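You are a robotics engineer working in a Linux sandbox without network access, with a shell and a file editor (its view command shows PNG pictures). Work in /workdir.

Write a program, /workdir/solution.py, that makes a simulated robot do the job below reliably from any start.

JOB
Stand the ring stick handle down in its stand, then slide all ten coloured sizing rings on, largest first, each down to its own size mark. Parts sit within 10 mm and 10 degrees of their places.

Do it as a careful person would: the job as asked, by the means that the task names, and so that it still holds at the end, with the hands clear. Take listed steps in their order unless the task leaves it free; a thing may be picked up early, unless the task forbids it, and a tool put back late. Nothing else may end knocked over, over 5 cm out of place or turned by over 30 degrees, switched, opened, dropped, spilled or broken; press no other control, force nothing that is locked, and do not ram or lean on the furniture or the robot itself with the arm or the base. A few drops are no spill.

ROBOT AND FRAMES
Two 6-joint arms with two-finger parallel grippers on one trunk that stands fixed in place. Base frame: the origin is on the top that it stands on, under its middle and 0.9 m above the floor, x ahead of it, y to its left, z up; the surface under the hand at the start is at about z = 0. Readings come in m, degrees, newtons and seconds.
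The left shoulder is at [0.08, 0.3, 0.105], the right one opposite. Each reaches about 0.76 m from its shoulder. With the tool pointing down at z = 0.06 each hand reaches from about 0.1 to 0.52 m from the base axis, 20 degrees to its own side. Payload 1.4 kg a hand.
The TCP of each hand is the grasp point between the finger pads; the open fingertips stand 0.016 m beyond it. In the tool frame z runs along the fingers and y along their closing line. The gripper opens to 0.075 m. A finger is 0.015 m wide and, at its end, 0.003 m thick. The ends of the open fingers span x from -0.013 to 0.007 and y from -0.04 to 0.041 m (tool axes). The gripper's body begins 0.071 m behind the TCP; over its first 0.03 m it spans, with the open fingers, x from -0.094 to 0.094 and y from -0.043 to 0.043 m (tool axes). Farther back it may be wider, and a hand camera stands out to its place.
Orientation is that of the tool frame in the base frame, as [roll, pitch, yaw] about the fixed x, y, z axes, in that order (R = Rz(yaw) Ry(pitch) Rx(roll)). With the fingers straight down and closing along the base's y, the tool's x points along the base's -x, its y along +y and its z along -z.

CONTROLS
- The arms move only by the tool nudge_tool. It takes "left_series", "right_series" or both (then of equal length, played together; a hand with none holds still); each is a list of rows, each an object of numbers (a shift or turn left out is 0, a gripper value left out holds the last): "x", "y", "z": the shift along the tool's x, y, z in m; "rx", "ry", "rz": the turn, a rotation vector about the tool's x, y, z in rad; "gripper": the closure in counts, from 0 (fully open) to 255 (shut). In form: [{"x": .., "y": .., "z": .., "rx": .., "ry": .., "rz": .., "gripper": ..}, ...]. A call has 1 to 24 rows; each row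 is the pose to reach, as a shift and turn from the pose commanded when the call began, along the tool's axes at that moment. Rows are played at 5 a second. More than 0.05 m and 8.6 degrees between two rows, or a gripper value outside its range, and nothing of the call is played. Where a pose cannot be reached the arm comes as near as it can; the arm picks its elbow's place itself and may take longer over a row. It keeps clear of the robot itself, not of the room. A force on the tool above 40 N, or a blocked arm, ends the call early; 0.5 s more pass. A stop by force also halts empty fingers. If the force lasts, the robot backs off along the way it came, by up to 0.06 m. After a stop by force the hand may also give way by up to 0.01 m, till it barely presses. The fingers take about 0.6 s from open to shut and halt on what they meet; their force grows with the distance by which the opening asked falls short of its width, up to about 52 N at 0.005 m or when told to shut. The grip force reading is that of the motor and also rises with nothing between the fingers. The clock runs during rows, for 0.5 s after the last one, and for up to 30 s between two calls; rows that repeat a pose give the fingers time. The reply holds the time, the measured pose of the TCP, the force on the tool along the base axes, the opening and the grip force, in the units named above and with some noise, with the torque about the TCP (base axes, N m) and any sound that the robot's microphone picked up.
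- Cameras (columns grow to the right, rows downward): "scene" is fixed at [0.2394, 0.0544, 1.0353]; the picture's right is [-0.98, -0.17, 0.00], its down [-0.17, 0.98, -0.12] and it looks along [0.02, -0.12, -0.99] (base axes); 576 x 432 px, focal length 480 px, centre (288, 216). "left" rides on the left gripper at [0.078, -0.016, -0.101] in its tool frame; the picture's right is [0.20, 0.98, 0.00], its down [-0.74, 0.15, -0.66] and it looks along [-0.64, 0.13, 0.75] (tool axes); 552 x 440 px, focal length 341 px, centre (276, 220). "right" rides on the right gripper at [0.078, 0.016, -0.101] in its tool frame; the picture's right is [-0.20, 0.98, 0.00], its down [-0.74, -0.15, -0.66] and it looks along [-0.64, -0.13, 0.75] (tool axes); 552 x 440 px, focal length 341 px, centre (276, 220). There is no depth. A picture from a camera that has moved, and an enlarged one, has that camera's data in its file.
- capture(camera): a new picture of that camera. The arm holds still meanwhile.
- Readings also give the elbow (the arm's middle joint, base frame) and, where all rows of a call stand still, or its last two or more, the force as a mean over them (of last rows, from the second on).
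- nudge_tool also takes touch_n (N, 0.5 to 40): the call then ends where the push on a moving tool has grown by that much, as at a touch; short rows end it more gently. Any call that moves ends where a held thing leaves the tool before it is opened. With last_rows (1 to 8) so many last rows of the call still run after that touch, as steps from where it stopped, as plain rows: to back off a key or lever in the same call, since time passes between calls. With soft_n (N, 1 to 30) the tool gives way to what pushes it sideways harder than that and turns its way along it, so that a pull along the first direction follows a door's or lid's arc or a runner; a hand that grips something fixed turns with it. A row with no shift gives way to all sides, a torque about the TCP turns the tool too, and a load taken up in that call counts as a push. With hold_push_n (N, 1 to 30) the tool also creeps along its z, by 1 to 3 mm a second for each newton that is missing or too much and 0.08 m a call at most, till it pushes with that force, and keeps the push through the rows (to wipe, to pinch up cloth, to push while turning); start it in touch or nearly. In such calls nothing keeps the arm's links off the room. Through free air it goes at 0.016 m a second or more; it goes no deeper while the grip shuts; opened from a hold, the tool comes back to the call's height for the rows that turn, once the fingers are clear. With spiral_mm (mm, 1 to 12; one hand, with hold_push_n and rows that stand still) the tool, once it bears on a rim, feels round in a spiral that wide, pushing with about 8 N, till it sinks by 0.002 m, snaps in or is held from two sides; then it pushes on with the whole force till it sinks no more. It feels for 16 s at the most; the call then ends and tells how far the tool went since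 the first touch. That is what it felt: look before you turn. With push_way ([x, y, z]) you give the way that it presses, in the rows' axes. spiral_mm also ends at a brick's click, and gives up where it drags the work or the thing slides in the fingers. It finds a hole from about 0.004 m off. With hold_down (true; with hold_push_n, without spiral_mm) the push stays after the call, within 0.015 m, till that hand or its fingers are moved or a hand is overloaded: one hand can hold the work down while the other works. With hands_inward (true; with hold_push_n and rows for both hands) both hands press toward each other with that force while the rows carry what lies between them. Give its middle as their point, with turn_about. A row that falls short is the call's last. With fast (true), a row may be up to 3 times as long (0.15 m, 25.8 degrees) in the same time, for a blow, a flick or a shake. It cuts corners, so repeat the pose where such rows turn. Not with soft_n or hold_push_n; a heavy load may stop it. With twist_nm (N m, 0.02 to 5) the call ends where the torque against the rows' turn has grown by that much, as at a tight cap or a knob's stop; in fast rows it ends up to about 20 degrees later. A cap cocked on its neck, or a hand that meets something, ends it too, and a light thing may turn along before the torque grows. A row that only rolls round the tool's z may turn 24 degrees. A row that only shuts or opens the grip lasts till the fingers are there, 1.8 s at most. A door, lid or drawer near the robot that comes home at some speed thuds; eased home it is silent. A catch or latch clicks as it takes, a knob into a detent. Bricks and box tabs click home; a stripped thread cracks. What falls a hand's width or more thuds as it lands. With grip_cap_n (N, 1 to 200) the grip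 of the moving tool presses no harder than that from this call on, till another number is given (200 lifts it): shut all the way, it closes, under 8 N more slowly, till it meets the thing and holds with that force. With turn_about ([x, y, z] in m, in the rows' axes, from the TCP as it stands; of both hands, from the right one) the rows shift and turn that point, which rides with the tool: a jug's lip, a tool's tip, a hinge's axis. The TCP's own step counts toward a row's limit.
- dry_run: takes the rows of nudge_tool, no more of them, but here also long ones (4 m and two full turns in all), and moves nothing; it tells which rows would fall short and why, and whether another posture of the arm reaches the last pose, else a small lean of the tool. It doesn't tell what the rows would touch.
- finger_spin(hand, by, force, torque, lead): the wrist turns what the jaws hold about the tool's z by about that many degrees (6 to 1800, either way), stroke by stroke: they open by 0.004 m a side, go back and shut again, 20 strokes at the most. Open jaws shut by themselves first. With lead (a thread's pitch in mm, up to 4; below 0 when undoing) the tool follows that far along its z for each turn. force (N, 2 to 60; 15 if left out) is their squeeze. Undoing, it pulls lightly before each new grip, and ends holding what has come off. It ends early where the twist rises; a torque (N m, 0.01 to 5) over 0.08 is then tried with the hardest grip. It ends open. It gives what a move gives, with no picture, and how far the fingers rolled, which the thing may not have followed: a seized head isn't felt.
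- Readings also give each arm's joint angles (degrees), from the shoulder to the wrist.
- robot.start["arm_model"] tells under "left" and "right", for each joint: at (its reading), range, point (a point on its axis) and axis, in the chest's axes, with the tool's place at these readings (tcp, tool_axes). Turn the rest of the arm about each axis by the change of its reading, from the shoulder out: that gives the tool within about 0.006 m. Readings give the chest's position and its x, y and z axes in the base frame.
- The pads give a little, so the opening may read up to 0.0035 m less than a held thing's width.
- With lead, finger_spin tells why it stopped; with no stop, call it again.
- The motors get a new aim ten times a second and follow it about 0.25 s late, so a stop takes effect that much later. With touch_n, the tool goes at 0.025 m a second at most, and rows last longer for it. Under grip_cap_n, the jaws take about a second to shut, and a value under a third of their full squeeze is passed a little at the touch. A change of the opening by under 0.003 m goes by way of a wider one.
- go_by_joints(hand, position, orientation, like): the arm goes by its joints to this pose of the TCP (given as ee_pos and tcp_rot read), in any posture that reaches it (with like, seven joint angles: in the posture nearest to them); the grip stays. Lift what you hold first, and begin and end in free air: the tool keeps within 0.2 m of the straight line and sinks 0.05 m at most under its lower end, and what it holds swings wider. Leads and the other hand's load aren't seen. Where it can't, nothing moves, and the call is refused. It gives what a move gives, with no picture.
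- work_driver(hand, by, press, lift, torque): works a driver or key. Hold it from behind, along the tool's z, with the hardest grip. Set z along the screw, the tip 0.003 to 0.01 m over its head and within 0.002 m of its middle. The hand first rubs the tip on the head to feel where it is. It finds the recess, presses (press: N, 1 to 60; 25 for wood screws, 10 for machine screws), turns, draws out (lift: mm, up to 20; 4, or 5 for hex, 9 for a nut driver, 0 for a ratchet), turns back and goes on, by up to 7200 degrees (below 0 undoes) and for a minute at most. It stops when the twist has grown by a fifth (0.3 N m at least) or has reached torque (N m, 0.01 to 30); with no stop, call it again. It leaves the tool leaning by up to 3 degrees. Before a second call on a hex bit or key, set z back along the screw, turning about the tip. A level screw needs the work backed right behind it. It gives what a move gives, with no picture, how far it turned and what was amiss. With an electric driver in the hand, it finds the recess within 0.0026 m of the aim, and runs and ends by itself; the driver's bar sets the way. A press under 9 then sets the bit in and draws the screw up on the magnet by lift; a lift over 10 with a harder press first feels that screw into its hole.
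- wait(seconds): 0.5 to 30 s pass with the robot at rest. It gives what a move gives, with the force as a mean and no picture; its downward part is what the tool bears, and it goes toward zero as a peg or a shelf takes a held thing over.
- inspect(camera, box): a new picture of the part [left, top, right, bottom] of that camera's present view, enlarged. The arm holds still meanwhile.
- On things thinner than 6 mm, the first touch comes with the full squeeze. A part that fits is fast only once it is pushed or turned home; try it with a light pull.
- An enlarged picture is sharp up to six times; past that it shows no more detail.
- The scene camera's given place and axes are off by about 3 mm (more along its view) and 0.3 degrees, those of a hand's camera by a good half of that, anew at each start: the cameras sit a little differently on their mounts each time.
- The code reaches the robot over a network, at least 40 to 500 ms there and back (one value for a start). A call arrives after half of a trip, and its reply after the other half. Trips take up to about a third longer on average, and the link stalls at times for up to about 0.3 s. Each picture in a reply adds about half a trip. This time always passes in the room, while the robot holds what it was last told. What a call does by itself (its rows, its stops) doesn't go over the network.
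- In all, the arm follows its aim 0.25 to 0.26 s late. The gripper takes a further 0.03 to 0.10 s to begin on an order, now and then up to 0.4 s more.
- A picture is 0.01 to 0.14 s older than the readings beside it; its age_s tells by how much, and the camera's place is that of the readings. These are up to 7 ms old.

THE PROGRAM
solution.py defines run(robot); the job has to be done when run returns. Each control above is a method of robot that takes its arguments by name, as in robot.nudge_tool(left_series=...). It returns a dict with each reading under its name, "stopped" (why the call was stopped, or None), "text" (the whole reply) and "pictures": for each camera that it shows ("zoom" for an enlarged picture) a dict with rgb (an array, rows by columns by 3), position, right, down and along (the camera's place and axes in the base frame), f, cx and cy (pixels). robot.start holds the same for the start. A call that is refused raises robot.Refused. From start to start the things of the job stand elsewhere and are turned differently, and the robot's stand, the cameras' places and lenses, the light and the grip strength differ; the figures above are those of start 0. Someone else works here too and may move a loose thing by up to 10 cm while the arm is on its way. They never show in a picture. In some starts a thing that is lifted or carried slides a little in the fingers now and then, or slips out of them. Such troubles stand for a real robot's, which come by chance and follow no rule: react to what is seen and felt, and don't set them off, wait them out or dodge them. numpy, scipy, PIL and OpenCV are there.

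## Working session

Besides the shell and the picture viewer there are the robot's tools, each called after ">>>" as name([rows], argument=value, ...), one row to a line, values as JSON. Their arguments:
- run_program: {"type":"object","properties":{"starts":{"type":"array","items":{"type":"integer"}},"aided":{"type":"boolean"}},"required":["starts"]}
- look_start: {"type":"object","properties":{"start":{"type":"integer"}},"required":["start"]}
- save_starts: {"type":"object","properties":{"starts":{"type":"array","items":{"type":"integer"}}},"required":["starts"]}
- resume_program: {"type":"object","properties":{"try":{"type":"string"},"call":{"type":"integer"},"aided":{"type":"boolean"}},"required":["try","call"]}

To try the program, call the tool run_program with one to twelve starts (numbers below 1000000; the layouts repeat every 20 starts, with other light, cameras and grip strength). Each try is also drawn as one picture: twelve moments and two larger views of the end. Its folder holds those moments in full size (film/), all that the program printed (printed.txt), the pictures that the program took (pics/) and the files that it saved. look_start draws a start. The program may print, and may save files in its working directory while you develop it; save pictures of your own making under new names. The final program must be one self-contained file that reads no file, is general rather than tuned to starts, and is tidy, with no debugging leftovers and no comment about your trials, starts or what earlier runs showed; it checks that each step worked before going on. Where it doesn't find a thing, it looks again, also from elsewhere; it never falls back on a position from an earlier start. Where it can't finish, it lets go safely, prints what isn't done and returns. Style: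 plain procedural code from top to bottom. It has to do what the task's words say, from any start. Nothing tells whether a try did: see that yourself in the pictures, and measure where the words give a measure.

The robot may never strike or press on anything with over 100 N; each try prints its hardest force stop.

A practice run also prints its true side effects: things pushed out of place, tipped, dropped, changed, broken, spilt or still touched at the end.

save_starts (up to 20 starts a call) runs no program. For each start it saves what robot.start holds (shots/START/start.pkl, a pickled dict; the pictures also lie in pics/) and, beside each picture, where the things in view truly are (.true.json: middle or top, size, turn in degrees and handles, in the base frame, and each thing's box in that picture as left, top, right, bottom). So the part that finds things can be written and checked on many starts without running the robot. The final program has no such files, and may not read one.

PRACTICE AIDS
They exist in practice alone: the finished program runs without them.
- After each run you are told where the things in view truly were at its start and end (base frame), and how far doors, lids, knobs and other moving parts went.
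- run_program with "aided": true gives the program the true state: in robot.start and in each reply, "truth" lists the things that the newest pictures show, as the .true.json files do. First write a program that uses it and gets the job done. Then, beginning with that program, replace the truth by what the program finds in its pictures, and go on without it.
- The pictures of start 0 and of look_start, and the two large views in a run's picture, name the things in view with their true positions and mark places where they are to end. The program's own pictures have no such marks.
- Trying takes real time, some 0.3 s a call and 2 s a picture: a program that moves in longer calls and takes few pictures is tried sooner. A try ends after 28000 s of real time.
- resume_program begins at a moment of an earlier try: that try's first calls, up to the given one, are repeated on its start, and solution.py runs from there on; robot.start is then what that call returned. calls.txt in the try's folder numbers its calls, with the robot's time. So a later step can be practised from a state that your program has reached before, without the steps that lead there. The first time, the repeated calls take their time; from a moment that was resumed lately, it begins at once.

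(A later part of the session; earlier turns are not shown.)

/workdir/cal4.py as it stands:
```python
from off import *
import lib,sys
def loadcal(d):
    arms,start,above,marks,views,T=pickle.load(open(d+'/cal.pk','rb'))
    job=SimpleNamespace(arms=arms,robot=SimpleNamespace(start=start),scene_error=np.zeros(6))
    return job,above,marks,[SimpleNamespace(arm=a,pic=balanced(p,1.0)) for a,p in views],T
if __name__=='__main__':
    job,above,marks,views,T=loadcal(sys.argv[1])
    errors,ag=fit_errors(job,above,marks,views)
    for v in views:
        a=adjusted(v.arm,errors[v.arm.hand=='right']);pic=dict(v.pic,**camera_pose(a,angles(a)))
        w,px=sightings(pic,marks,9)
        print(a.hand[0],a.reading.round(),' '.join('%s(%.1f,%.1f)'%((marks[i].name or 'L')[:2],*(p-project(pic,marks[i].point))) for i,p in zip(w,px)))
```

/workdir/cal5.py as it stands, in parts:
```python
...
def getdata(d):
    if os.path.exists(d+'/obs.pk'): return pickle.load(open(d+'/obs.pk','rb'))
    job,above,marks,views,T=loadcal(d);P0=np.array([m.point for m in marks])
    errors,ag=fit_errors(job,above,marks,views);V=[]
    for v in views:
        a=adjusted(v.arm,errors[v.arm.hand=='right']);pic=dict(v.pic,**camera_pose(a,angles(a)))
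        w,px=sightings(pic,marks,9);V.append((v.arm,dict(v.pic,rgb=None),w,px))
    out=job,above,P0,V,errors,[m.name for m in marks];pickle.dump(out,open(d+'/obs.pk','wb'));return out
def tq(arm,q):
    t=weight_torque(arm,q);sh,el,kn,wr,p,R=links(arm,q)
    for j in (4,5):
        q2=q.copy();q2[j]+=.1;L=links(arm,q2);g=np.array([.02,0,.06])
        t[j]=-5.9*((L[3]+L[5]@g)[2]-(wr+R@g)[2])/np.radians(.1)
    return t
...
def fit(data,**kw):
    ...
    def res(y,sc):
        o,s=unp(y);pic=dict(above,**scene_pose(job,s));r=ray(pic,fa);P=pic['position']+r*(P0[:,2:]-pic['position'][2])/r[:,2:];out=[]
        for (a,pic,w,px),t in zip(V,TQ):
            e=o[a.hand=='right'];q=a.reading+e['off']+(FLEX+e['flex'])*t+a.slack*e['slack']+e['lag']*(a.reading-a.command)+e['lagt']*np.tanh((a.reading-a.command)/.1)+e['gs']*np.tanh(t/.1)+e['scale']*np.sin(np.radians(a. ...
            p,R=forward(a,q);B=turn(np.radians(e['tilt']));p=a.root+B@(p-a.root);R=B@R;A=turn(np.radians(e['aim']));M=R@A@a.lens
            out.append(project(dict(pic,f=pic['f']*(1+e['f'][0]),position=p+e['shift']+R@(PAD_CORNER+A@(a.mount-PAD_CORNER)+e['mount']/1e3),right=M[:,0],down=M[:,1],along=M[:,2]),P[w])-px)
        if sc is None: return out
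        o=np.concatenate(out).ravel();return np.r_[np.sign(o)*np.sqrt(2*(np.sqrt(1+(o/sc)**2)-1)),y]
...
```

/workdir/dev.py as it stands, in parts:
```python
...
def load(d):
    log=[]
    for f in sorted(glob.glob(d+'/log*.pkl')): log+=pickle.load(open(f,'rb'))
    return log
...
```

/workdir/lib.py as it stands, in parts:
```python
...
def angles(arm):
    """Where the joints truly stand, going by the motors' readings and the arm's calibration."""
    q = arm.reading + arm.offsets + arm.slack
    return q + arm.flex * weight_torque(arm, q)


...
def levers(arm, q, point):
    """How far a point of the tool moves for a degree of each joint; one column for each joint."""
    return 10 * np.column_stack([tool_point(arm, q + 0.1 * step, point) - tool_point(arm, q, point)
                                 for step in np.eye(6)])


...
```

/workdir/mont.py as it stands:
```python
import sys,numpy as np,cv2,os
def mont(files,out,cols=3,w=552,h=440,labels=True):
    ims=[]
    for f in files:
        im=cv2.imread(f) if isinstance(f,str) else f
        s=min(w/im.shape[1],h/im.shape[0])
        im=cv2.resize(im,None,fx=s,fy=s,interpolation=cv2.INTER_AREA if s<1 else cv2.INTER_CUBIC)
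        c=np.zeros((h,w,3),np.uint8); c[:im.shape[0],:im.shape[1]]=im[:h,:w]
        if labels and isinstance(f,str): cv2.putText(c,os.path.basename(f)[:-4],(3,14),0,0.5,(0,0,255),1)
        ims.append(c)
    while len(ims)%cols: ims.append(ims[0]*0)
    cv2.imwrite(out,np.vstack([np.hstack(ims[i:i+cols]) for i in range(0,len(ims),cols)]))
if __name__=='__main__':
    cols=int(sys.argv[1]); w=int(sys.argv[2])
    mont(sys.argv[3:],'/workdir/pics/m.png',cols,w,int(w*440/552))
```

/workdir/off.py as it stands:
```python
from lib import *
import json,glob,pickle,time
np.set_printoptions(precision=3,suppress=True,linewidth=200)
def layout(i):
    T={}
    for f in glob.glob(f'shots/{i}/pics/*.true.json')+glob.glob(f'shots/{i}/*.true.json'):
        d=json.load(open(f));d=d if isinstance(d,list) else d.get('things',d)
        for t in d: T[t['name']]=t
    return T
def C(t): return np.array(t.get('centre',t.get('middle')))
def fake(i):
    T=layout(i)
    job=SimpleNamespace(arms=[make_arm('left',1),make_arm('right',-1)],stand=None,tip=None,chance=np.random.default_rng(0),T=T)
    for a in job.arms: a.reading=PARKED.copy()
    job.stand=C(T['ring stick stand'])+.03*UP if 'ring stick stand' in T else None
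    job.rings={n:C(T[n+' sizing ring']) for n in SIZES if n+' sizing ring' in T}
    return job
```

>>> run_program(starts=[0,3,5], aided=true)

```text
start 0: the program ran to its end; ended at 320 s after 180 calls; force stops 0; side effects: ring stick is still touched; picture: runs/011_start0/film.png
truly, at the start (base frame, m): ring stick stand middle [0.35, 0.085, 0.03], turned -100.0 degrees; ring stick middle [0.487, -0.036, 0.01], turned 90.0 degrees; black sizing ring middle [0.453, 0.231, 0.004], turned 115.0 degrees; blue sizing ring middle [0.45, 0.179, 0.004], turned 158.0 degrees; purple sizing ring middle [0.459, 0.124, 0.004], turned 56.0 degrees; green sizing ring middle [0.21, 0.166, 0.01], turned 33.0 degrees; teal sizing ring middle [0.326, -0.147, 0.004], turned 75.0 degrees; white sizing ring middle [0.311, -0.078, 0.004], turned 143.0 degrees; orange sizing ring middle [0.489, -0.103, 0.004], turned 159.0 degrees; yellow sizing ring middle [0.325, -0.321, 0.004], turned 13.0 degrees; red sizing ring middle [0.301, -0.006, 0.004], turned -164.0 degrees; pink sizing ring middle [0.244, -0.202, 0.01], turned -164.0 degrees; brass wire spool middle [0.502, 0.37, 0.011], turned -90.0 degrees; wire nippers handle middle [0.555, 0.276, 0.007], turned to 20.0 degrees (shut 20.0, open 0.0); wire nippers middle [0.575, 0.245, 0.007], turned -142.0 degrees; wrapped bead ring middle [0.455, 0.487, 0.004], turned -90.0 degrees
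truly, at the end (base frame, m): ring stick stand middle [0.35, 0.085, 0.03], turned -99.0 degrees; ring stick middle [0.341, 0.069, 0.206], turned 163.0 degrees; black sizing ring middle [0.453, 0.231, 0.004], turned 115.0 degrees; blue sizing ring middle [0.45, 0.179, 0.004], turned 158.0 degrees; purple sizing ring middle [0.459, 0.124, 0.004], turned 56.0 degrees; green sizing ring middle [0.21, 0.166, 0.01], turned 33.0 degrees; teal sizing ring middle [0.326, -0.147, 0.004], turned 75.0 degrees; white sizing ring middle [0.311, -0.078, 0.004], turned 143.0 degrees; orange sizing ring middle [0.489, -0.103, 0.004], turned 159.0 degrees; yellow sizing ring middle [0.325, -0.321, 0.004], turned 13.0 degrees; red sizing ring middle [0.301, -0.006, 0.004], turned -164.0 degrees; ring size board middle [0.21, -0.163, 0.003], turned -87.0 degrees; ring size board middle [0.21, 0.155, 0.003], turned -100.0 degrees; stone bead middle [0.507, 0.128, 0.003], turned -94.0 degrees; wire nippers handle middle [0.555, 0.276, 0.007], turned to 20.0 degrees (shut 20.0, open 0.0); wire nippers middle [0.575, 0.245, 0.007], turned -142.0 degrees
truly, parts that move: wire nippers handle turns from 20 (shut) to 0 (open) degrees: 20 at the start, 20 to 20 on the way, 20 at the end; chain-nose pliers handle turns from 34 (shut) to 0 (open) degrees: 34 at the start, 34 to 34 on the way, 34 at the end; green ring box lid turns from 0 (shut) to 95 (open) degrees: -0 at the start, -0 to -0 on the way, -0 at the end
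True
True
3.911869653
((array([-0.0604,  0.4759, -1.1093,  3.7047, -0.546 ,  2.3061,  0.0025,  0.0465,  0.2107,  0.0115,  0.0033, -0.0025, -0.0177, -0.5624,  0.0105]), array([ 0.0676, -0.292 , -1.561 , -3.8812,  0.7875, -0.4725,  0.0524,  0.1147, -0.1844, -0.0221,  0.0015, -0.0004,  0.0653, -0.1321,  0.5506]), array([ 0.0064,  0.0004, -0.0002, -0.212 ,  0.119 ,  0.1379])), array([ 6,  2,  0,  6,  0,  7,  2,  6,  7,  4,  1, 10,  2,  7,  5,  9, 10,  0,  9,  5,  5,  1,  0,  6,  4,  2,  9,  0,  4,  3,  2,  2,  1,  4,  2,  7,  3,  1,  2,  4,  2,  1,  6,  7])) 15.758988187000002
off [-0.0048 -0.0001  0.    ] [0.0002 0.0003 0.    ] [-0.004   0.0001  0.03  ] [array([ 0.0774, -0.0151, -0.0996]), array([ 0.0779,  0.0169, -0.101 ])]
[ 0.3367 -0.0361  0.0057] [ 0.9996 -0.0027  0.029 ] 0.9591475129127502
True
      line_up [1.1 0.9]
[-0.0001 -0.0008  0.0064]
0.0208 51.6
{'name': 'ring stick', 'centre': [0.488, -0.039, 0.073], 'size': [0.025, 0.025, 0.29], 'yaw': 91.0, 'tilt': 96, 'foot_top_z': [0.043, 0.103]}
True
      line_up [8.6 2.4 2.4 1.6 1.6 1.6 1.6 1.6]
watch (np.float64(0.31847466235264243), array([ 35.8594, -25.1671, 137.9522,  10.2343,  60.9597,  19.2148]))
hover 170 {'name': 'ring stick', 'centre': [0.344, 0.069, 0.206], 'size': [0.025, 0.025, 0.29], 'yaw': 162.0, 'tilt': 5, 'foot_top_z': [0.06, 0.351]} {'name': 'ring stick stand', 'centre': [0.35, 0.085, 0.03], 'size': [0.09, 0.09, 0.06], 'yaw': -99.0, 'tilt': 0, 'foot_top_z': [0.0, 0.06]} [0.3499 0.0786 0.2054] [0.8, 0.5, 0.5]
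in 175 {'name': 'ring stick', 'centre': [0.345, 0.067, 0.206], 'size': [0.025, 0.025, 0.29], 'yaw': 162.0, 'tilt': 5, 'foot_top_z': [0.06, 0.351]} {'name': 'ring stick stand', 'centre': [0.35, 0.085, 0.03], 'size': [0.09, 0.09, 0.06], 'yaw': -99.0, 'tilt': 0, 'foot_top_z': [0.0, 0.06]} [0.3514 0.0778 0.2047] [-4.4, -0.8, 0.2]
down 180 {'name': 'ring stick', 'centre': [0.341, 0.069, 0.206], 'size': [0.025, 0.025, 0.29], 'yaw': 163.0, 'tilt': 5, 'foot_top_z': [0.06, 0.351]} {'name': 'ring stick stand', 'centre': [0.35, 0.085, 0.03], 'size': [0.09, 0.09, 0.06], 'yaw': -99.0, 'tilt': 0, 'foot_top_z': [0.0, 0.06]} [0.347  0.0858 0.1992] [-4.4, -0.5, 8.5]

start 3: the program ran to its end; ended at 359 s after 180 calls; force stops 0; side effects: ring stick is still touched; picture: runs/011_start3/film.png
truly, at the start (base frame, m): ring stick stand middle [0.296, 0.023, 0.03], turned -167.0 degrees; ring stick middle [0.437, -0.136, 0.01], turned 90.0 degrees; black sizing ring middle [0.424, -0.024, 0.004], turned -4.0 degrees; blue sizing ring middle [0.269, 0.206, 0.004], turned 33.0 degrees; purple sizing ring middle [0.407, 0.054, 0.004], turned -176.0 degrees; green sizing ring middle [0.281, 0.126, 0.004], turned -23.0 degrees; white sizing ring middle [0.254, -0.082, 0.004], turned -146.0 degrees; orange sizing ring middle [0.497, -0.022, 0.004], turned -93.0 degrees; yellow sizing ring middle [0.209, -0.062, 0.01], turned 34.0 degrees; red sizing ring middle [0.35, -0.296, 0.004], turned -165.0 degrees; pink sizing ring middle [0.215, -0.387, 0.01], turned -104.0 degrees; brass wire spool middle [0.452, 0.27, 0.011], turned -90.0 degrees; wrapped bead ring middle [0.405, 0.387, 0.004], turned -90.0 degrees; wire tail middle [0.431, 0.378, 0.0], turned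 -90.0 degrees; brass wire middle [0.525, -0.28, 0.001]; steel bench block middle [0.28, 0.4, 0.01], turned -82.0 degrees
truly, at the end (base frame, m): ring stick stand middle [0.296, 0.023, 0.03], turned -167.0 degrees; ring stick middle [0.304, 0.02, 0.205], turned -107.0 degrees; black sizing ring middle [0.424, -0.024, 0.004], turned -4.0 degrees; blue sizing ring middle [0.269, 0.206, 0.004], turned 33.0 degrees; purple sizing ring middle [0.407, 0.054, 0.004], turned -176.0 degrees; green sizing ring middle [0.281, 0.126, 0.004], turned -23.0 degrees; white sizing ring middle [0.254, -0.082, 0.004], turned -146.0 degrees; orange sizing ring middle [0.497, -0.022, 0.004], turned -93.0 degrees; yellow sizing ring middle [0.209, -0.062, 0.01], turned 34.0 degrees; red sizing ring middle [0.35, -0.296, 0.004], turned -165.0 degrees; pink sizing ring middle [0.215, -0.387, 0.01], turned -104.0 degrees; ring size board middle [0.176, 0.017, 0.003], turned -88.0 degrees; stone bead middle [0.457, 0.028, 0.003], turned -94.0 degrees; wire nippers handle middle [0.505, 0.176, 0.007], turned to 20.0 degrees (shut 20.0, open 0.0); wire nippers middle [0.525, 0.145, 0.007], turned -142.0 degrees; steel bench block middle [0.28, 0.4, 0.01], turned -82.0 degrees
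truly, parts that move: chain-nose pliers handle turns from 34 (shut) to 0 (open) degrees: 34 at the start, 34 to 34 on the way, 34 at the end; green ring box lid turns from 0 (shut) to 95 (open) degrees: -0 at the start, -0 to -0 on the way, -0 at the end; wire nippers handle turns from 20 (shut) to 0 (open) degrees: 20 at the start, 20 to 20 on the way, 20 at the end
True
True
3.719707227
((array([ 0.0128, -0.4393, -1.1173, -3.4503, -0.2073,  1.7266,  0.0468,  0.0945,  0.146 , -0.0142,  0.0005, -0.0002, -0.1744,  0.1627,  0.4063]), array([ 0.5158, -0.0532, -1.9925, -1.5318,  2.8103, -3.8298,  0.025 ,  0.026 ,  0.0443, -0.0131,  0.0032, -0.0034, -0.041 , -0.5871, -0.2005]), array([ 0.0007,  0.0062, -0.0006, -0.3378,  0.1115,  0.1648])), array([ 4,  5,  4,  5,  6, 10,  0,  0,  0,  8,  2,  9,  9,  7,  1,  5,  4, 10,  9,  1,  2,  2,  3,  4,  1,  3,  4,  2,  3,  4,  1,  6,  5,  7,  5,  9,  3,  1,  5,  3,  2,  0,  6,  6])) 15.459411982
off [-0.001  -0.0027  0.    ] [0.0007 0.0005 0.    ] [-0.0003 -0.0024  0.03  ] [array([ 0.0776, -0.016 , -0.1014]), array([ 0.0786,  0.0143, -0.1008])]
[ 0.291  -0.1388  0.0057] [ 0.9996 -0.0056  0.029 ] 0.9779245853424072
True
      line_up [3.2 0.9]
[-0.0004 -0.0002  0.0046]
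0.0212 53.6
{'name': 'ring stick', 'centre': [0.441, -0.134, 0.082], 'size': [0.025, 0.025, 0.29], 'yaw': 91.0, 'tilt': 100, 'foot_top_z': [0.042, 0.123]}
True
      line_up [8.6 1.4 1.2 1.2 1.2 1.4 1.4 1.4]
watch (np.float64(0.6629644459744055), array([ 32.6117, -47.4693, 106.4523,  78.0573,  84.9797, -23.8112]))
hover 170 {'name': 'ring stick', 'centre': [0.307, 0.02, 0.205], 'size': [0.025, 0.025, 0.29], 'yaw': -108.0, 'tilt': 2, 'foot_top_z': [0.06, 0.351]} {'name': 'ring stick stand', 'centre': [0.296, 0.023, 0.03], 'size': [0.09, 0.09, 0.06], 'yaw': -167.0, 'tilt': 0, 'foot_top_z': [0.0, 0.06]} [0.3021 0.0215 0.2076] [-0.4, 1.7, 1.4]
in 175 {'name': 'ring stick', 'centre': [0.308, 0.021, 0.205], 'size': [0.025, 0.025, 0.29], 'yaw': -108.0, 'tilt': 2, 'foot_top_z': [0.06, 0.351]} {'name': 'ring stick stand', 'centre': [0.296, 0.023, 0.03], 'size': [0.09, 0.09, 0.06], 'yaw': -167.0, 'tilt': 0, 'foot_top_z': [0.0, 0.06]} [0.3026 0.0223 0.2061] [1.0, -2.2, 2.2]
down 180 {'name': 'ring stick', 'centre': [0.303, 0.02, 0.205], 'size': [0.025, 0.025, 0.29], 'yaw': -107.0, 'tilt': 0, 'foot_top_z': [0.06, 0.35]} {'name': 'ring stick stand', 'centre': [0.296, 0.023, 0.03], 'size': [0.09, 0.09, 0.06], 'yaw': -167.0, 'tilt': 0, 'foot_top_z': [0.0, 0.06]} [0.2936 0.0204 0.2009] [-2.2, -0.7, 9.8]

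start 5: the program ran to its end; ended at 343 s after 185 calls; force stops 0; side effects: none; picture: runs/011_start5/film.png
truly, at the start (base frame, m): ring stick stand middle [0.372, -0.141, 0.03], turned 105.0 degrees; ring stick middle [0.437, 0.014, 0.01], turned 90.0 degrees; black sizing ring middle [0.291, 0.409, 0.004], turned -161.0 degrees; blue sizing ring middle [0.279, 0.094, 0.004], turned 175.0 degrees; purple sizing ring middle [0.342, -0.029, 0.004], turned 56.0 degrees; green sizing ring middle [0.226, 0.005, 0.004], turned -1.0 degrees; teal sizing ring middle [0.507, 0.088, 0.004], turned -33.0 degrees; white sizing ring middle [0.462, 0.111, 0.004], turned 3.0 degrees; orange sizing ring middle [0.4, -0.041, 0.004], turned -8.0 degrees; yellow sizing ring middle [0.339, 0.156, 0.004], turned -5.0 degrees; red sizing ring middle [0.264, 0.151, 0.004], turned 93.0 degrees; pink sizing ring middle [0.198, -0.116, 0.01], turned -147.0 degrees; wire nippers handle middle [0.505, 0.326, 0.007], turned to 20.0 degrees (shut 20.0, open 0.0); stone bead middle [0.457, 0.178, 0.003], turned -94.0 degrees; wire nippers middle [0.525, 0.295, 0.007], turned -142.0 degrees; brass wire spool middle [0.452, 0.42, 0.011], turned -90.0 degrees
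truly, at the end (base frame, m): ring stick stand middle [0.372, -0.141, 0.03], turned 105.0 degrees; ring stick middle [0.438, 0.028, 0.01], turned 87.0 degrees; black sizing ring middle [0.291, 0.409, 0.004], turned -161.0 degrees; purple sizing ring middle [0.342, -0.029, 0.004], turned 56.0 degrees; green sizing ring middle [0.226, 0.005, 0.004], turned -1.0 degrees; teal sizing ring middle [0.507, 0.088, 0.004], turned -33.0 degrees; white sizing ring middle [0.462, 0.111, 0.004], turned 3.0 degrees; orange sizing ring middle [0.4, -0.041, 0.004], turned -8.0 degrees; pink sizing ring middle [0.198, -0.116, 0.01], turned -147.0 degrees; ring size board middle [0.176, 0.215, 0.003], turned -90.0 degrees; stone bead middle [0.457, 0.178, 0.003], turned -94.0 degrees; ring size board middle [0.174, -0.158, 0.003], turned -89.0 degrees; brass wire middle [0.525, -0.13, 0.001]; threaded bead middle [0.547, -0.044, 0.003], turned -8.0 degrees; wire nippers middle [0.525, 0.295, 0.007], turned -142.0 degrees; wire nippers handle middle [0.505, 0.326, 0.007], turned to 20.0 degrees (shut 20.0, open 0.0)
truly, parts that move: wire nippers handle turns from 20 (shut) to 0 (open) degrees: 20 at the start, 20 to 20 on the way, 20 at the end; chain-nose pliers handle turns from 34 (shut) to 0 (open) degrees: 34 at the start, 34 to 34 on the way, 34 at the end; green ring box lid turns from 0 (shut) to 95 (open) degrees: -0 at the start, -0 to -0 on the way, -0 at the end
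0.0133, -0.0003, -0.0018, -0.184 , -0.3733,  0.3785]), array([ 0.039 ,  0.1519, -1.2921, -2.7179, -0.6416,  2.3626,  0.0805,  0.051 ,  0.1199, -0.0162, -0.0042,  0.0026, -0.2846, -0.1289, -0.0367]), array([ 0.0059, -0.0006,  0.0079, -0.1593,  0.8944, -0.0728])), array([ 4,  0,  9,  1,  4,  5,  4,  4,  2,  0,  8,  3,  3,  5, 11,  0, 11,  2,  3,  4,  2,  0,  0,  1,  0,  5,  2,  0,  2,  5,  1,  3,  2,  0,  3,  6, 10,  5,  2,  0,  6,  6,  1,  7])) 16.548670054
off [-0.0047  0.0003  0.    ] [0.0005 0.0003 0.    ] [-0.0038  0.0009  0.03  ] [array([ 0.0774, -0.0157, -0.0944]), array([ 0.0793,  0.0155, -0.0975])]
[0.287  0.0145 0.0058] [ 0.9996 -0.0052  0.0289] 0.8814647197723389
True
      line_up [0.7]
[0.0018 0.0003 0.0071]
0.0193 59.1
   STOPPED 150 stopped in row 5 (right hand): the held thing left the tool; the commanded pose is now the measured one
{'name': 'ring stick', 'centre': [0.438, 0.028, 0.01], 'size': [0.025, 0.025, 0.29], 'yaw': 87.0, 'tilt': 92, 'foot_top_z': [-0.011, 0.031]}
True
      line_up [3.2 1.5 1.3 0.9 0.9 0.9 0.9 0.9]
watch (np.float64(0.45124360152892296), array([ 37.165 , -26.3235, 141.6118,   7.5921,  88.9738,  -0.0389]))
hover 169 {'name': 'ring stick', 'centre': [0.438, 0.028, 0.01], 'size': [0.025, 0.025, 0.29], 'yaw': 87.0, 'tilt': 92, 'foot_top_z': [-0.011, 0.031]} {'name': 'ring stick stand', 'centre': [0.372, -0.141, 0.03], 'size': [0.09, 0.09, 0.06], 'yaw': 105.0, 'tilt': 0, 'foot_top_z': [0.0, 0.06]} [ 0.3738 -0.1396  0.2148] [0.1, 0.1, 0.5]
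in 174 {'name': 'ring stick', 'centre': [0.438, 0.028, 0.01], 'size': [0.025, 0.025, 0.29], 'yaw': 87.0, 'tilt': 92, 'foot_top_z': [-0.011, 0.031]} {'name': 'ring stick stand', 'centre': [0.372, -0.141, 0.03], 'size': [0.09, 0.09, 0.06], 'yaw': 105.0, 'tilt': 0, 'foot_top_z': [0.0, 0.06]} [ 0.377  -0.135   0.1979] [0.5, 0.3, 0.1]
down 179 {'name': 'ring stick', 'centre': [0.438, 0.028, 0.01], 'size': [0.025, 0.025, 0.29], 'yaw': 87.0, 'tilt': 92, 'foot_top_z': [-0.011, 0.031]} {'name': 'ring stick stand', 'centre': [0.372, -0.141, 0.03], 'size': [0.09, 0.09, 0.06], 'yaw': 105.0, 'tilt': 0, 'foot_top_z': [0.0, 0.06]} [ 0.3721 -0.1412  0.1555] [0.2, 2.5, -0.3]
free 185 {'name': 'ring stick', 'centre': [0.438, 0.028, 0.01], 'size': [0.025, 0.025, 0.29], 'yaw': 87.0, 'tilt': 92, 'foot_top_z': [-0.011, 0.031]} {'name': 'ring stick stand', 'centre': [0.372, -0.141, 0.03], 'size': [0.09, 0.09, 0.06], 'yaw': 105.0, 'tilt': 0, 'foot_top_z': [0.0, 0.06]} [ 0.3201 -0.1112  0.1905] [1.1, -2.6, 1.1]
```

```bash
cd /workdir; python3 mont.py 4 400 $(ls runs/011_start0/k*.png | sed -n '2,7p;12,13p;16,19p')
```

```text
(no output)
```

View /workdir/pics/m.png

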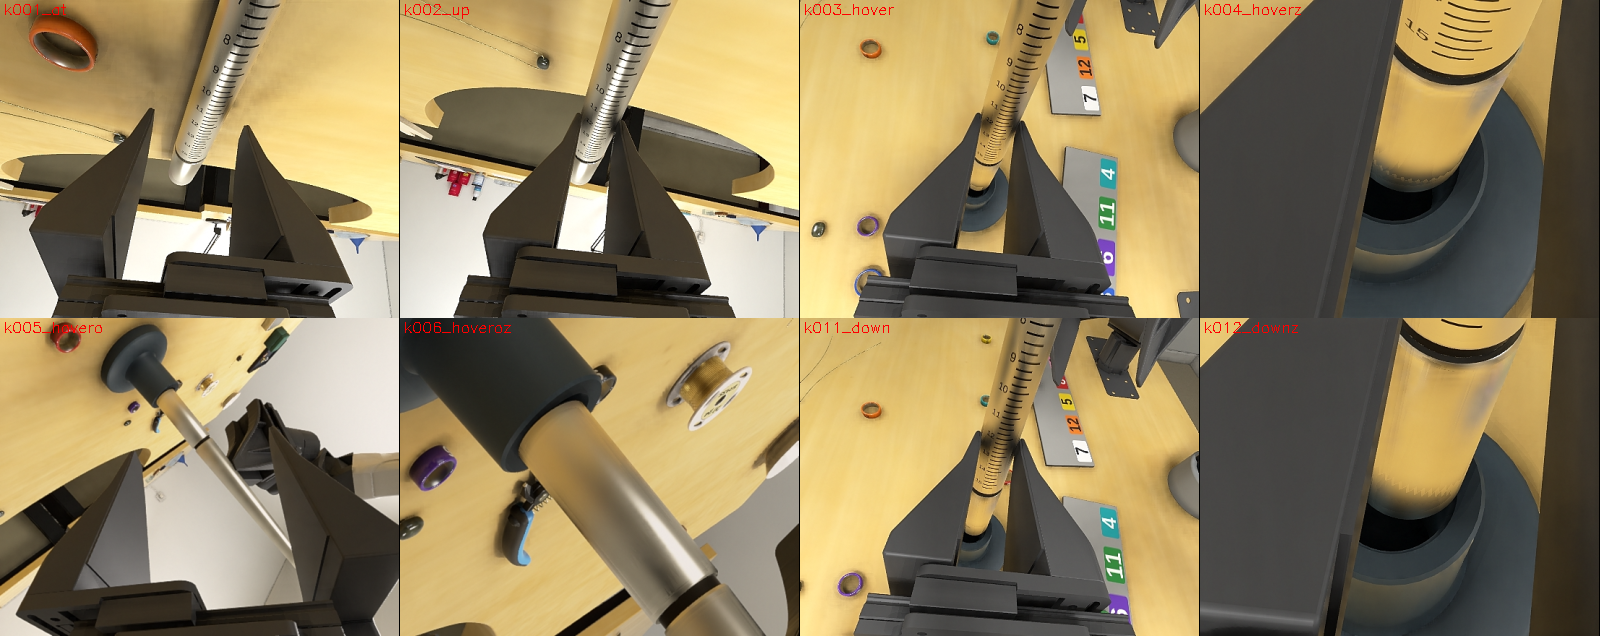

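```bash
cd /workdir; export OMP_NUM_THREADS=1 OPENBLAS_NUM_THREADS=1; cat > t.py <<'E'
from cal5 import *
data=getdata(sys.argv[1])
for kw in ({},dict(lagt=[.3]*6),dict(slack=[2,0,0,0,2,2]),dict(mount=[3]*3),dict(gs=[0,.3,0,.3,.3,.3]),dict(flex=[0,.1,.1,.3,1,1]),dict(scale=[1]*6),dict(sq=[1]*6),dict(tilt=[.5,.5,0]),dict(f=[.02])):
    c,m,(o,s),out=fit(data,**kw);print(list(kw),'%.0f %.2f'%(c,m),*[e[k].round(2) for k in kw for e in o],flush=True)
E
python3 t.py runs/011_start3 > o1 & python3 t.py runs/011_start5 > o2; wait; cat o1 o2
```

```text
[] 537 0.64
['lagt'] 436 0.46 [ 0.09 -0.01 -0.06 -0.01 -0.03 -0.01] [ 0.07 -0.    0.    0.07  0.14  0.1 ]
['slack'] 397 0.48 [ 0.67  0.    0.    0.   -0.02 -0.68] [0.78 0.   0.   0.   0.82 1.66]
['mount'] 468 0.59 [ 0.91 -0.27 -1.73] [-1.46 -0.38 -2.3 ]
['gs'] 457 0.54 [ 0.   -0.06  0.    0.07  0.12 -0.24] [ 0.   -0.04  0.    0.21  0.22  0.  ]
['flex'] 464 0.56 [ 0.    0.1   0.01  0.21  1.03 -1.68] [ 0.    0.09  0.02  0.38  1.52 -0.43]
['scale'] 482 0.57 [-0.06  0.76  0.21  0.06 -0.27  0.08] [-0.24  0.45  0.16 -0.11 -0.44  0.08]
['sq'] 499 0.60 [-0.79  0.68  0.05  0.64  0.52  0.54] [ 0.13 -1.32  0.78 -0.58 -0.51 -0.16]
['tilt'] 483 0.56 [ 0.01 -0.61  0.  ] [-0.21 -0.27  0.  ]
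['f'] 511 0.60 [-0.01] [0.]
[] 676 0.72
['lagt'] 556 0.58 [ 0.13 -0.02  0.04  0.02  0.12 -0.11] [ 0.08  0.04  0.1   0.1  -0.1   0.05]
['slack'] 569 0.62 [0.89 0.   0.   0.   0.78 0.01] [0.51 0.   0.   0.   0.33 5.25]
['mount'] 573 0.65 [-0.59 -0.57 -4.41] [-0.8  -0.22 -3.5 ]
['gs'] 579 0.61 [ 0.   -0.06  0.    0.02  0.34  0.17] [0.   0.01 0.   0.13 0.13 0.34]
['flex'] 545 0.60 [0.   0.09 0.21 0.18 2.61 0.2 ] [0.   0.1  0.08 0.12 1.56 1.63]
['scale'] 541 0.61 [-0.26  0.13  0.27 -0.07 -0.81  0.03] [-0.18  1.03  0.4   0.56 -0.55 -0.04]
['sq'] 629 0.66 [-0.33 -0.85  0.26 -0.3   1.94  0.01] [-0.32  0.63  0.1  -0.29  0.79  0.15]
['tilt'] 498 0.56 [ 0.42 -0.38  0.  ] [-0.55 -0.96  0.  ]
['f'] 650 0.70 [-0.01] [-0.]
```

```bash
cd /workdir; export OMP_NUM_THREADS=1 OPENBLAS_NUM_THREADS=1; cat > t.py <<'E'
from cal5 import *
for d in sys.argv[1:]:
    data=getdata(d)
    kw=dict(lagt=[.2]*6,slack=[1,0,0,0,1,1],mount=[3]*3,gs=[0,.3,0,.3,.3,.3],flex=[0,.1,.1,.3,1,1],scale=[.5]*6,tilt=[.5,.5,0],f=[.01])
    c,m,(o,s),out=fit(data,**kw);print(d,'%.0f %.2f'%(c,m),s,[a.mount*1e3 for a in data[0].arms])
    for k in [*kw,'aim']: print('  ',k,*[e[k].round(3 if k=='f' else 2) for e in o])
    print('  between',np.median(abs(np.array([np.median(r,0) for r in out if len(r)>2]))),'within',np.median(abs(np.concatenate([r-np.median(r,0) for r in out if len(r)>3]))))
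E
python3 t.py runs/011_start3 runs/010_start0 > o1 & python3 t.py runs/011_start5 runs/011_start0 > o2; wait; cat o1 o2
```

```text
runs/011_start3 225 0.32 [ 0.    -0.    -0.004 -0.042 -0.106 -0.016] [array([  77.8,  -16.1, -101.2]), array([  77.316,   14.665, -101.497])]
   lagt [ 0.02  0.01 -0.02  0.03 -0.09 -0.06] [-0.04 -0.02  0.03  0.06  0.01  0.1 ]
   slack [ 0.44  0.    0.    0.    0.28 -0.67] [0.82 0.   0.   0.   0.01 0.01]
   mount [ 0.14 -0.28  0.47] [-0.33 -0.39 -0.45]
   gs [ 0.   -0.01  0.    0.02  0.02 -0.19] [ 0.   -0.    0.    0.16 -0.07 -0.02]
   flex [ 0.    0.02 -0.    0.04  0.78 -0.52] [ 0.    0.02 -0.09  0.01  1.35 -0.39]
   scale [-0.17 -0.22 -0.4  -0.01 -0.23 -0.16] [ 0.05  0.19 -0.2  -0.1  -0.33  0.07]
   tilt [-0.05 -0.64  0.  ] [ 0.14 -0.5   0.  ]
   f [-0.002] [0.004]
   aim [-0.1   0.05 -0.01] [-0.2  -0.08 -0.02]
  between 0.23406327088238044 within 0.18192394095988718
runs/010_start0 48 0.19 [ 0.    -0.     0.003  0.06   0.04   0.008] [array([  76.242,  -15.038, -100.321]), array([  77.8,   16.1, -101.2])]
   lagt [ 0.04 -0.05  0.03  0.03  0.15 -0.01] [ 0.07  0.05  0.03  0.09 -0.05  0.09]
   slack [-0.16  0.    0.    0.   -0.29  0.81] [ 0.11  0.    0.    0.    1.44 -1.33]
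   mount [-0.93  0.15 -1.4 ] [ 1.28 -1.79  1.58]
   gs [0.   0.01 0.   0.14 0.02 0.02] [ 0.    0.01  0.    0.1  -0.06 -0.31]
   flex [ 0.    0.04  0.01  0.03 -0.51  0.02] [ 0.    0.05  0.02  0.02  2.02 -0.39]
   scale [-0.11  0.12  0.   -0.04 -0.28  0.03] [-0.2  -0.12  0.05  0.26  0.38 -0.29]
   tilt [-0.04 -0.82  0.  ] [-0.01 -0.42  0.  ]
   f [0.001] [0.003]
   aim [-0.02  0.03 -0.01] [-0.2  -0.12  0.01]
  between 0.06671492447043903 within 0.13368163867014005
runs/011_start5 176 0.24 [ 0.    -0.     0.001 -0.023  0.19   0.045] [array([ 76.579, -15.847, -94.928]), array([ 79.07 ,  16.094, -97.571])]
   lagt [ 0.05  0.06  0.04 -0.02  0.02 -0.03] [-0.04 -0.    0.05  0.01 -0.08 -0.02]
   slack [ 0.57  0.    0.    0.    0.04 -0.73] [ 0.79  0.    0.    0.   -0.3  -0.15]
   mount [-1.85  0.03 -0.56] [-1.88 -0.37 -1.38]
   gs [ 0.   -0.03  0.    0.07  0.17 -0.06] [ 0.    0.02  0.    0.1   0.11 -0.07]
   flex [ 0.    0.09  0.15  0.1  -1.07  0.03] [ 0.    0.    0.04 -0.03  0.22 -0.08]
   scale [-0.2  -0.55 -0.26  0.17 -0.78 -0.08] [-0.14  0.23 -0.36  0.01 -0.36 -0.04]
   tilt [ 0.13 -0.89  0.  ] [-0.18 -1.08  0.  ]
   f [0.] [-0.]
   aim [-0.03 -0.    0.  ] [-0.21  0.31  0.02]
  between 0.1307641825334258 within 0.1497377958020394
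runs/011_start0 189 0.23 [ 0.    -0.    -0.002  0.036 -0.189 -0.009] [array([  76.22 ,  -15.033, -100.319]), array([  77.8,   16.1, -101.2])]
   lagt [ 0.07  0.02  0.    0.01 -0.03  0.03] [-0.05 -0.    0.01 -0.    0.22 -0.01]
   slack [ 0.34  0.    0.    0.   -0.03  0.55] [ 1.21  0.    0.    0.   -0.5   0.55]
   mount [-1.1  -0.29 -0.43] [-1.05 -1.23  0.89]
   gs [0.   0.   0.   0.15 0.19 0.2 ] [ 0.   -0.04  0.   -0.06 -0.05  0.2 ]
   flex [ 0.    0.05 -0.02  0.23 -0.55  0.12] [ 0.    0.08  0.17 -0.27 -0.94  0.25]
   scale [ 0.16  0.06 -0.    0.17 -0.66  0.15] [-0.13  0.    0.12 -0.1  -0.5  -0.03]
   tilt [-0.15 -0.95  0.  ] [-0.11 -0.26  0.  ]
   f [0.001] [0.001]
   aim [-0.09  0.   -0.01] [-0.07 -0.14  0.  ]
  between 0.17412842689147112 within 0.13209433492048106
```

```bash
cd /workdir; export OMP_NUM_THREADS=1 OPENBLAS_NUM_THREADS=1; cat > t.py <<'E'
from cal5 import *
for d in sys.argv[1:]:
  data=getdata(d);base=dict(tilt=[1,1,0],slack=[1,0,0,0,0,0],mount=[2]*3);print(d)
  for kw in ({},dict(lagt=[.3]*6),dict(slack=[1,0,0,0,2,2]),dict(gs=[0,.3,0,.3,.3,.3]),dict(flex=[0,.1,.1,.3,1,1]),dict(scale=[1]*6),dict(sq=[1]*6)):
    c,m,(o,s),out=fit(data,**dict(base,**kw));print(list(kw),'%.0f %.2f'%(c,m),*[e[k].round(2) for k in kw or [*base,'off'] for e in o],flush=True)
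E
python3 t.py runs/011_start3  > o1 & python3 t.py runs/011_start5 runs/011_start0 > o2; wait; cat o1 o2;  python3 mont.py 10 160 $(ls runs/011_start3/pics/*zoom.png | sed -n '17,36p')
```

```text
runs/011_start3
[] 307 0.39 [ 0.18 -0.56  0.  ] [ 0.18 -0.43  0.  ] [0.62 0.   0.   0.   0.   0.  ] [0.7 0.  0.  0.  0.  0. ] [ 0.99 -0.34 -1.91] [-0.97 -0.01 -2.79] [ 0.15  0.1  -0.35 -3.52 -0.24  1.34] [ 0.35 -0.09 -1.47 -1.73  2.78 -3.96]
['lagt'] 279 0.38 [ 0.03  0.01  0.01  0.02 -0.03 -0.06] [-0.02  0.01  0.01  0.06  0.07  0.06]
['slack'] 296 0.39 [ 0.6   0.    0.    0.   -0.13 -1.06] [0.72 0.   0.   0.   0.41 0.94]
['gs'] 271 0.33 [ 0.    0.01  0.    0.03  0.12 -0.05] [ 0.    0.    0.    0.17  0.19 -0.03]
['flex'] 280 0.36 [ 0.    0.03 -0.    0.09  1.11 -0.39] [ 0.    0.03  0.05  0.09  1.35 -0.6 ]
['scale'] 280 0.37 [-0.09  0.03 -0.33 -0.22 -0.38 -0.01] [ 0.1   0.34 -0.17 -0.3  -0.66  0.06]
['sq'] 293 0.35 [-0.33  0.6  -0.01  0.42 -0.08  0.18] [ 0.35 -0.97  0.43 -0.6  -0.18 -0.  ]
runs/011_start5
[] 288 0.36 [ 0.39 -0.58  0.  ] [-0.44 -1.02  0.  ] [0.77 0.   0.   0.   0.   0.  ] [0.42 0.   0.   0.   0.   0.  ] [-0.73 -0.3  -3.78] [-1.04  0.03 -3.88] [ 0.27 -0.21 -0.6  -2.63  1.24 -0.1 ] [ 0.06  0.05 -0.15 -3.2  -0.97  2.39]
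['lagt'] 251 0.32 [ 0.07  0.06  0.02 -0.04  0.05 -0.  ] [-0.01 -0.    0.07  0.04 -0.03 -0.08]
['slack'] 275 0.33 [ 0.87  0.    0.    0.    0.4  -0.67] [ 0.44  0.    0.    0.   -0.1   2.  ]
['gs'] 233 0.32 [ 0.    0.    0.   -0.    0.23  0.2 ] [0.   0.04 0.   0.14 0.17 0.1 ]
['flex'] 244 0.32 [ 0.    0.03  0.15 -0.05  1.56  0.81] [ 0.    0.07  0.03 -0.09  1.27  0.52]
['scale'] 230 0.31 [-0.23 -0.4  -0.21 -0.33 -0.9  -0.08] [-0.13  0.45 -0.15  0.25 -0.52 -0.04]
['sq'] 276 0.35 [-0.24 -0.77  0.02 -0.88  0.16  0.2 ] [ 0.06  0.02  0.02 -0.5  -0.17  0.08]
runs/011_start0
[] 330 0.37 [ 0.26 -0.81  0.  ] [-0.29 -0.15  0.  ] [0.27 0.   0.   0.   0.   0.  ] [0.66 0.   0.   0.   0.   0.  ] [-1.27  0.03 -3.55] [-0.66 -1.25 -1.58] [-0.1  -0.2  -0.32  3.62 -0.84  2.22] [-0.06 -1.32 -0.84 -3.8   0.67  0.  ]
['lagt'] 287 0.34 [ 0.04 -0.    0.02  0.01  0.01  0.03] [ 0.01 -0.01  0.02  0.02  0.19 -0.04]
['slack'] 318 0.37 [ 0.25  0.    0.    0.   -0.09  0.55] [0.95 0.   0.   0.   0.64 0.7 ]
['gs'] 266 0.33 [ 0.   -0.01  0.    0.14  0.2   0.14] [ 0.   -0.06  0.   -0.04  0.2   0.37]
['flex'] 296 0.34 [ 0.    0.05  0.06 -0.02  1.11  1.12] [ 0.    0.1   0.1  -0.35  0.55  1.82]
['scale'] 268 0.34 [ 0.13  0.41  0.1  -0.11 -0.87  0.05] [-0.17  0.72  0.24 -0.09 -0.51 -0.1 ]
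['sq'] 310 0.36 [ 0.1  -0.03  0.19 -0.97  0.19  0.3 ] [-0.39 -0.54  0.17 -0.38 -0.12  0.03]
```

View /workdir/pics/m.png

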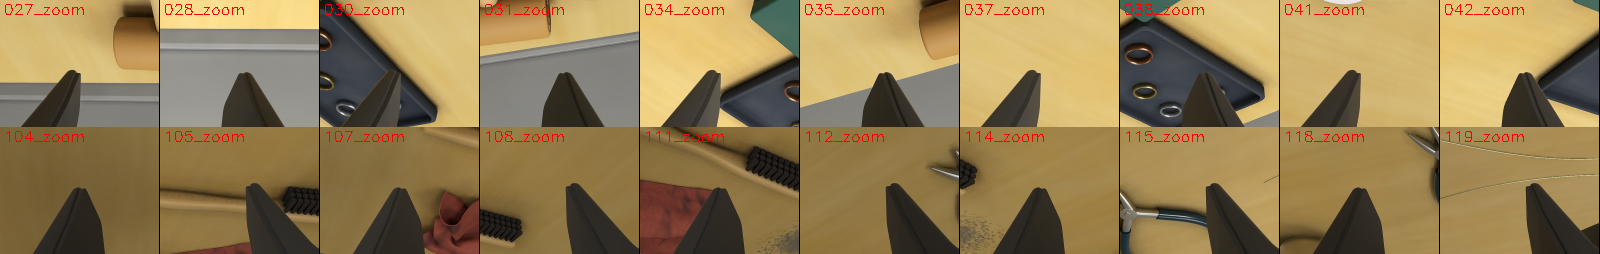

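```bash
cd /workdir; export OMP_NUM_THREADS=1 OPENBLAS_NUM_THREADS=1; sed -i "s/+e\['gs'\]\*np.tanh(t\/.1)/+(e['gs']+O['gs'])*np.clip(t\/O['w']+O['k']*np.sign(a.slack),-1,1)/; s/g=np.array(\[.02,0,.06\])/g=np.array(O['g'])*[1,-arm.side,1]/; s/^def tq/O=dict(gs=np.array([.1,0,0,.15,.19,.19]),w=.1,k=1,g=[.02,0,.06])\ndef tq/" cal5.py; cat > t.py <<'E'
from cal5 import *
D=[getdata(d) for d in ['runs/011_start3','runs/011_start5','runs/011_start0','runs/010_start0']]
base=dict(tilt=[1,1,0],mount=[2]*3);O0=dict(O)
for ch in eval(sys.argv[1]):
    O.update(O0);O.update(ch);R=[fit(d,**base) for d in D];print(ch,[round(r[0]) for r in R],np.mean([e['mount'] for r in R for e in r[2][0]],0),np.mean([e['flex'] for r in R for e in r[2][0]],0),flush=True)
E
python3 t.py "[{},dict(k=0),dict(w=.03),dict(w=.01)]" > o1 & python3 t.py "[dict(w=.03,g=[.03,.003,.06]),dict(w=.03,g=[.005,0,.06]),dict(w=.003),dict(w=.03,gs=np.array([.1,0,0,0,.19,.19]))]" > o2; wait; cat o1 o2
```

```text
{} [422, 322, 361, 157] [-0.415 -0.763 -0.498] [ 0.     0.04  -0.01  -0.098  0.     0.   ]
{'k': 0} [395, 350, 333, 114] [-0.192 -0.64  -0.875] [ 0.     0.045 -0.035 -0.081  0.     0.   ]
{'w': 0.03} [424, 326, 311, 194] [-0.188 -0.726 -0.466] [ 0.     0.026 -0.013 -0.082  0.     0.   ]
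{'w': 0.01} [466, 329, 343, 198] [-0.064 -0.691 -0.402] [ 0.     0.022 -0.009 -0.089  0.     0.   ]
{'w': 0.03, 'g': [0.03, 0.003, 0.06]} [448, 331, 373, 186] [ 0.101 -0.744 -0.722] [ 0.     0.021 -0.015 -0.114  0.     0.   ]
{'w': 0.03, 'g': [0.005, 0, 0.06]} [392, 321, 300, 161] [-0.577 -0.806 -0.394] [ 0.     0.042 -0.02  -0.079  0.     0.   ]
{'w': 0.003} [481, 363, 344, 195] [-0.057 -0.641 -0.471] [ 0.     0.02  -0.002 -0.107  0.     0.   ]
{'w': 0.03, 'gs': array([0.1 , 0.  , 0.  , 0.  , 0.19, 0.19])} [390, 306, 305, 177] [-0.362 -0.557 -0.382] [ 0.     0.025  0.082 -0.03   0.     0.   ]
```

```bash
cd /workdir; cat > t.py <<'E'
from off import *
for d,h in (('0',0),('3',1)):
    for e in pickle.load(open(f'runs/011_start{d}/log.pkl','rb')):
        if e['tag'] in('over','at','up','hover','down'):
            a=e['arms'][h];q=angles(a);print(e['tag'],a.reading-a.command,-levers(a,q,np.array([0,0,.008]))[2]*57.3,a.width)
E
python3 t.py; python3 -c "
import pickle;s=pickle.load(open('shots/0/start.pkl','rb'));print(s.keys())"
```

```text
over [ 0.05   0.     0.097  0.092 -0.199  0.051] [-0.     0.542  0.34   0.089 -0.028 -0.003] 0.0503
at [ 0.15  -0.823  0.283 -0.263  0.04   0.09 ] [-0.     0.536  0.321  0.069 -0.029 -0.   ] 0.0503
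up [ 0.15   2.349  0.414  1.072  0.24  -0.01 ] [-0.     0.537  0.343  0.093 -0.028 -0.003] 0.0208
hover [-0.05  -0.     0.095  0.271  0.232  0.082] [-0.     0.289  0.263  0.019  0.17   0.   ] 0.0208
down [ 0.038 -1.719 -1.022  1.135 -9.861  0.558] [-0.     0.281  0.246  0.019  0.177 -0.   ] 0.0206
over [-0.028 -0.484  0.143  0.044  0.14   0.19 ] [-0.     0.435  0.351  0.106 -0.016 -0.002] 0.0499
at [ 0.05  -0.611 -0.05   0.157  0.24  -0.01 ] [-0.     0.427  0.317  0.08  -0.017 -0.   ] 0.0499
up [ 0.05   1.681  0.361  0.957 -0.16   0.09 ] [-0.     0.431  0.367  0.119 -0.015 -0.003] 0.0212
hover [ 0.05   0.    -0.004  0.18  -0.52  -0.071] [-0.     0.346  0.261  0.013 -0.172  0.   ] 0.0212
down [ 0.391 -2.127 -1.104  2.228  8.905 -0.142] [-0.     0.339  0.249  0.013 -0.178  0.   ] 0.0211
dict_keys(['stopped', 'text', 'clock', 'left_ee_pos', 'left_tcp_rot', 'left_force', 'left_torque', 'left_width', 'left_grip_force', 'left_joint angles', 'left_elbow', 'right_ee_pos', 'right_tcp_rot', 'right_force', 'right_torque', 'right_width', 'right_grip_force', 'right_joint angles', 'right_elbow', 'chest position', 'chest axes', 'pictures', 'arm_model'])
```

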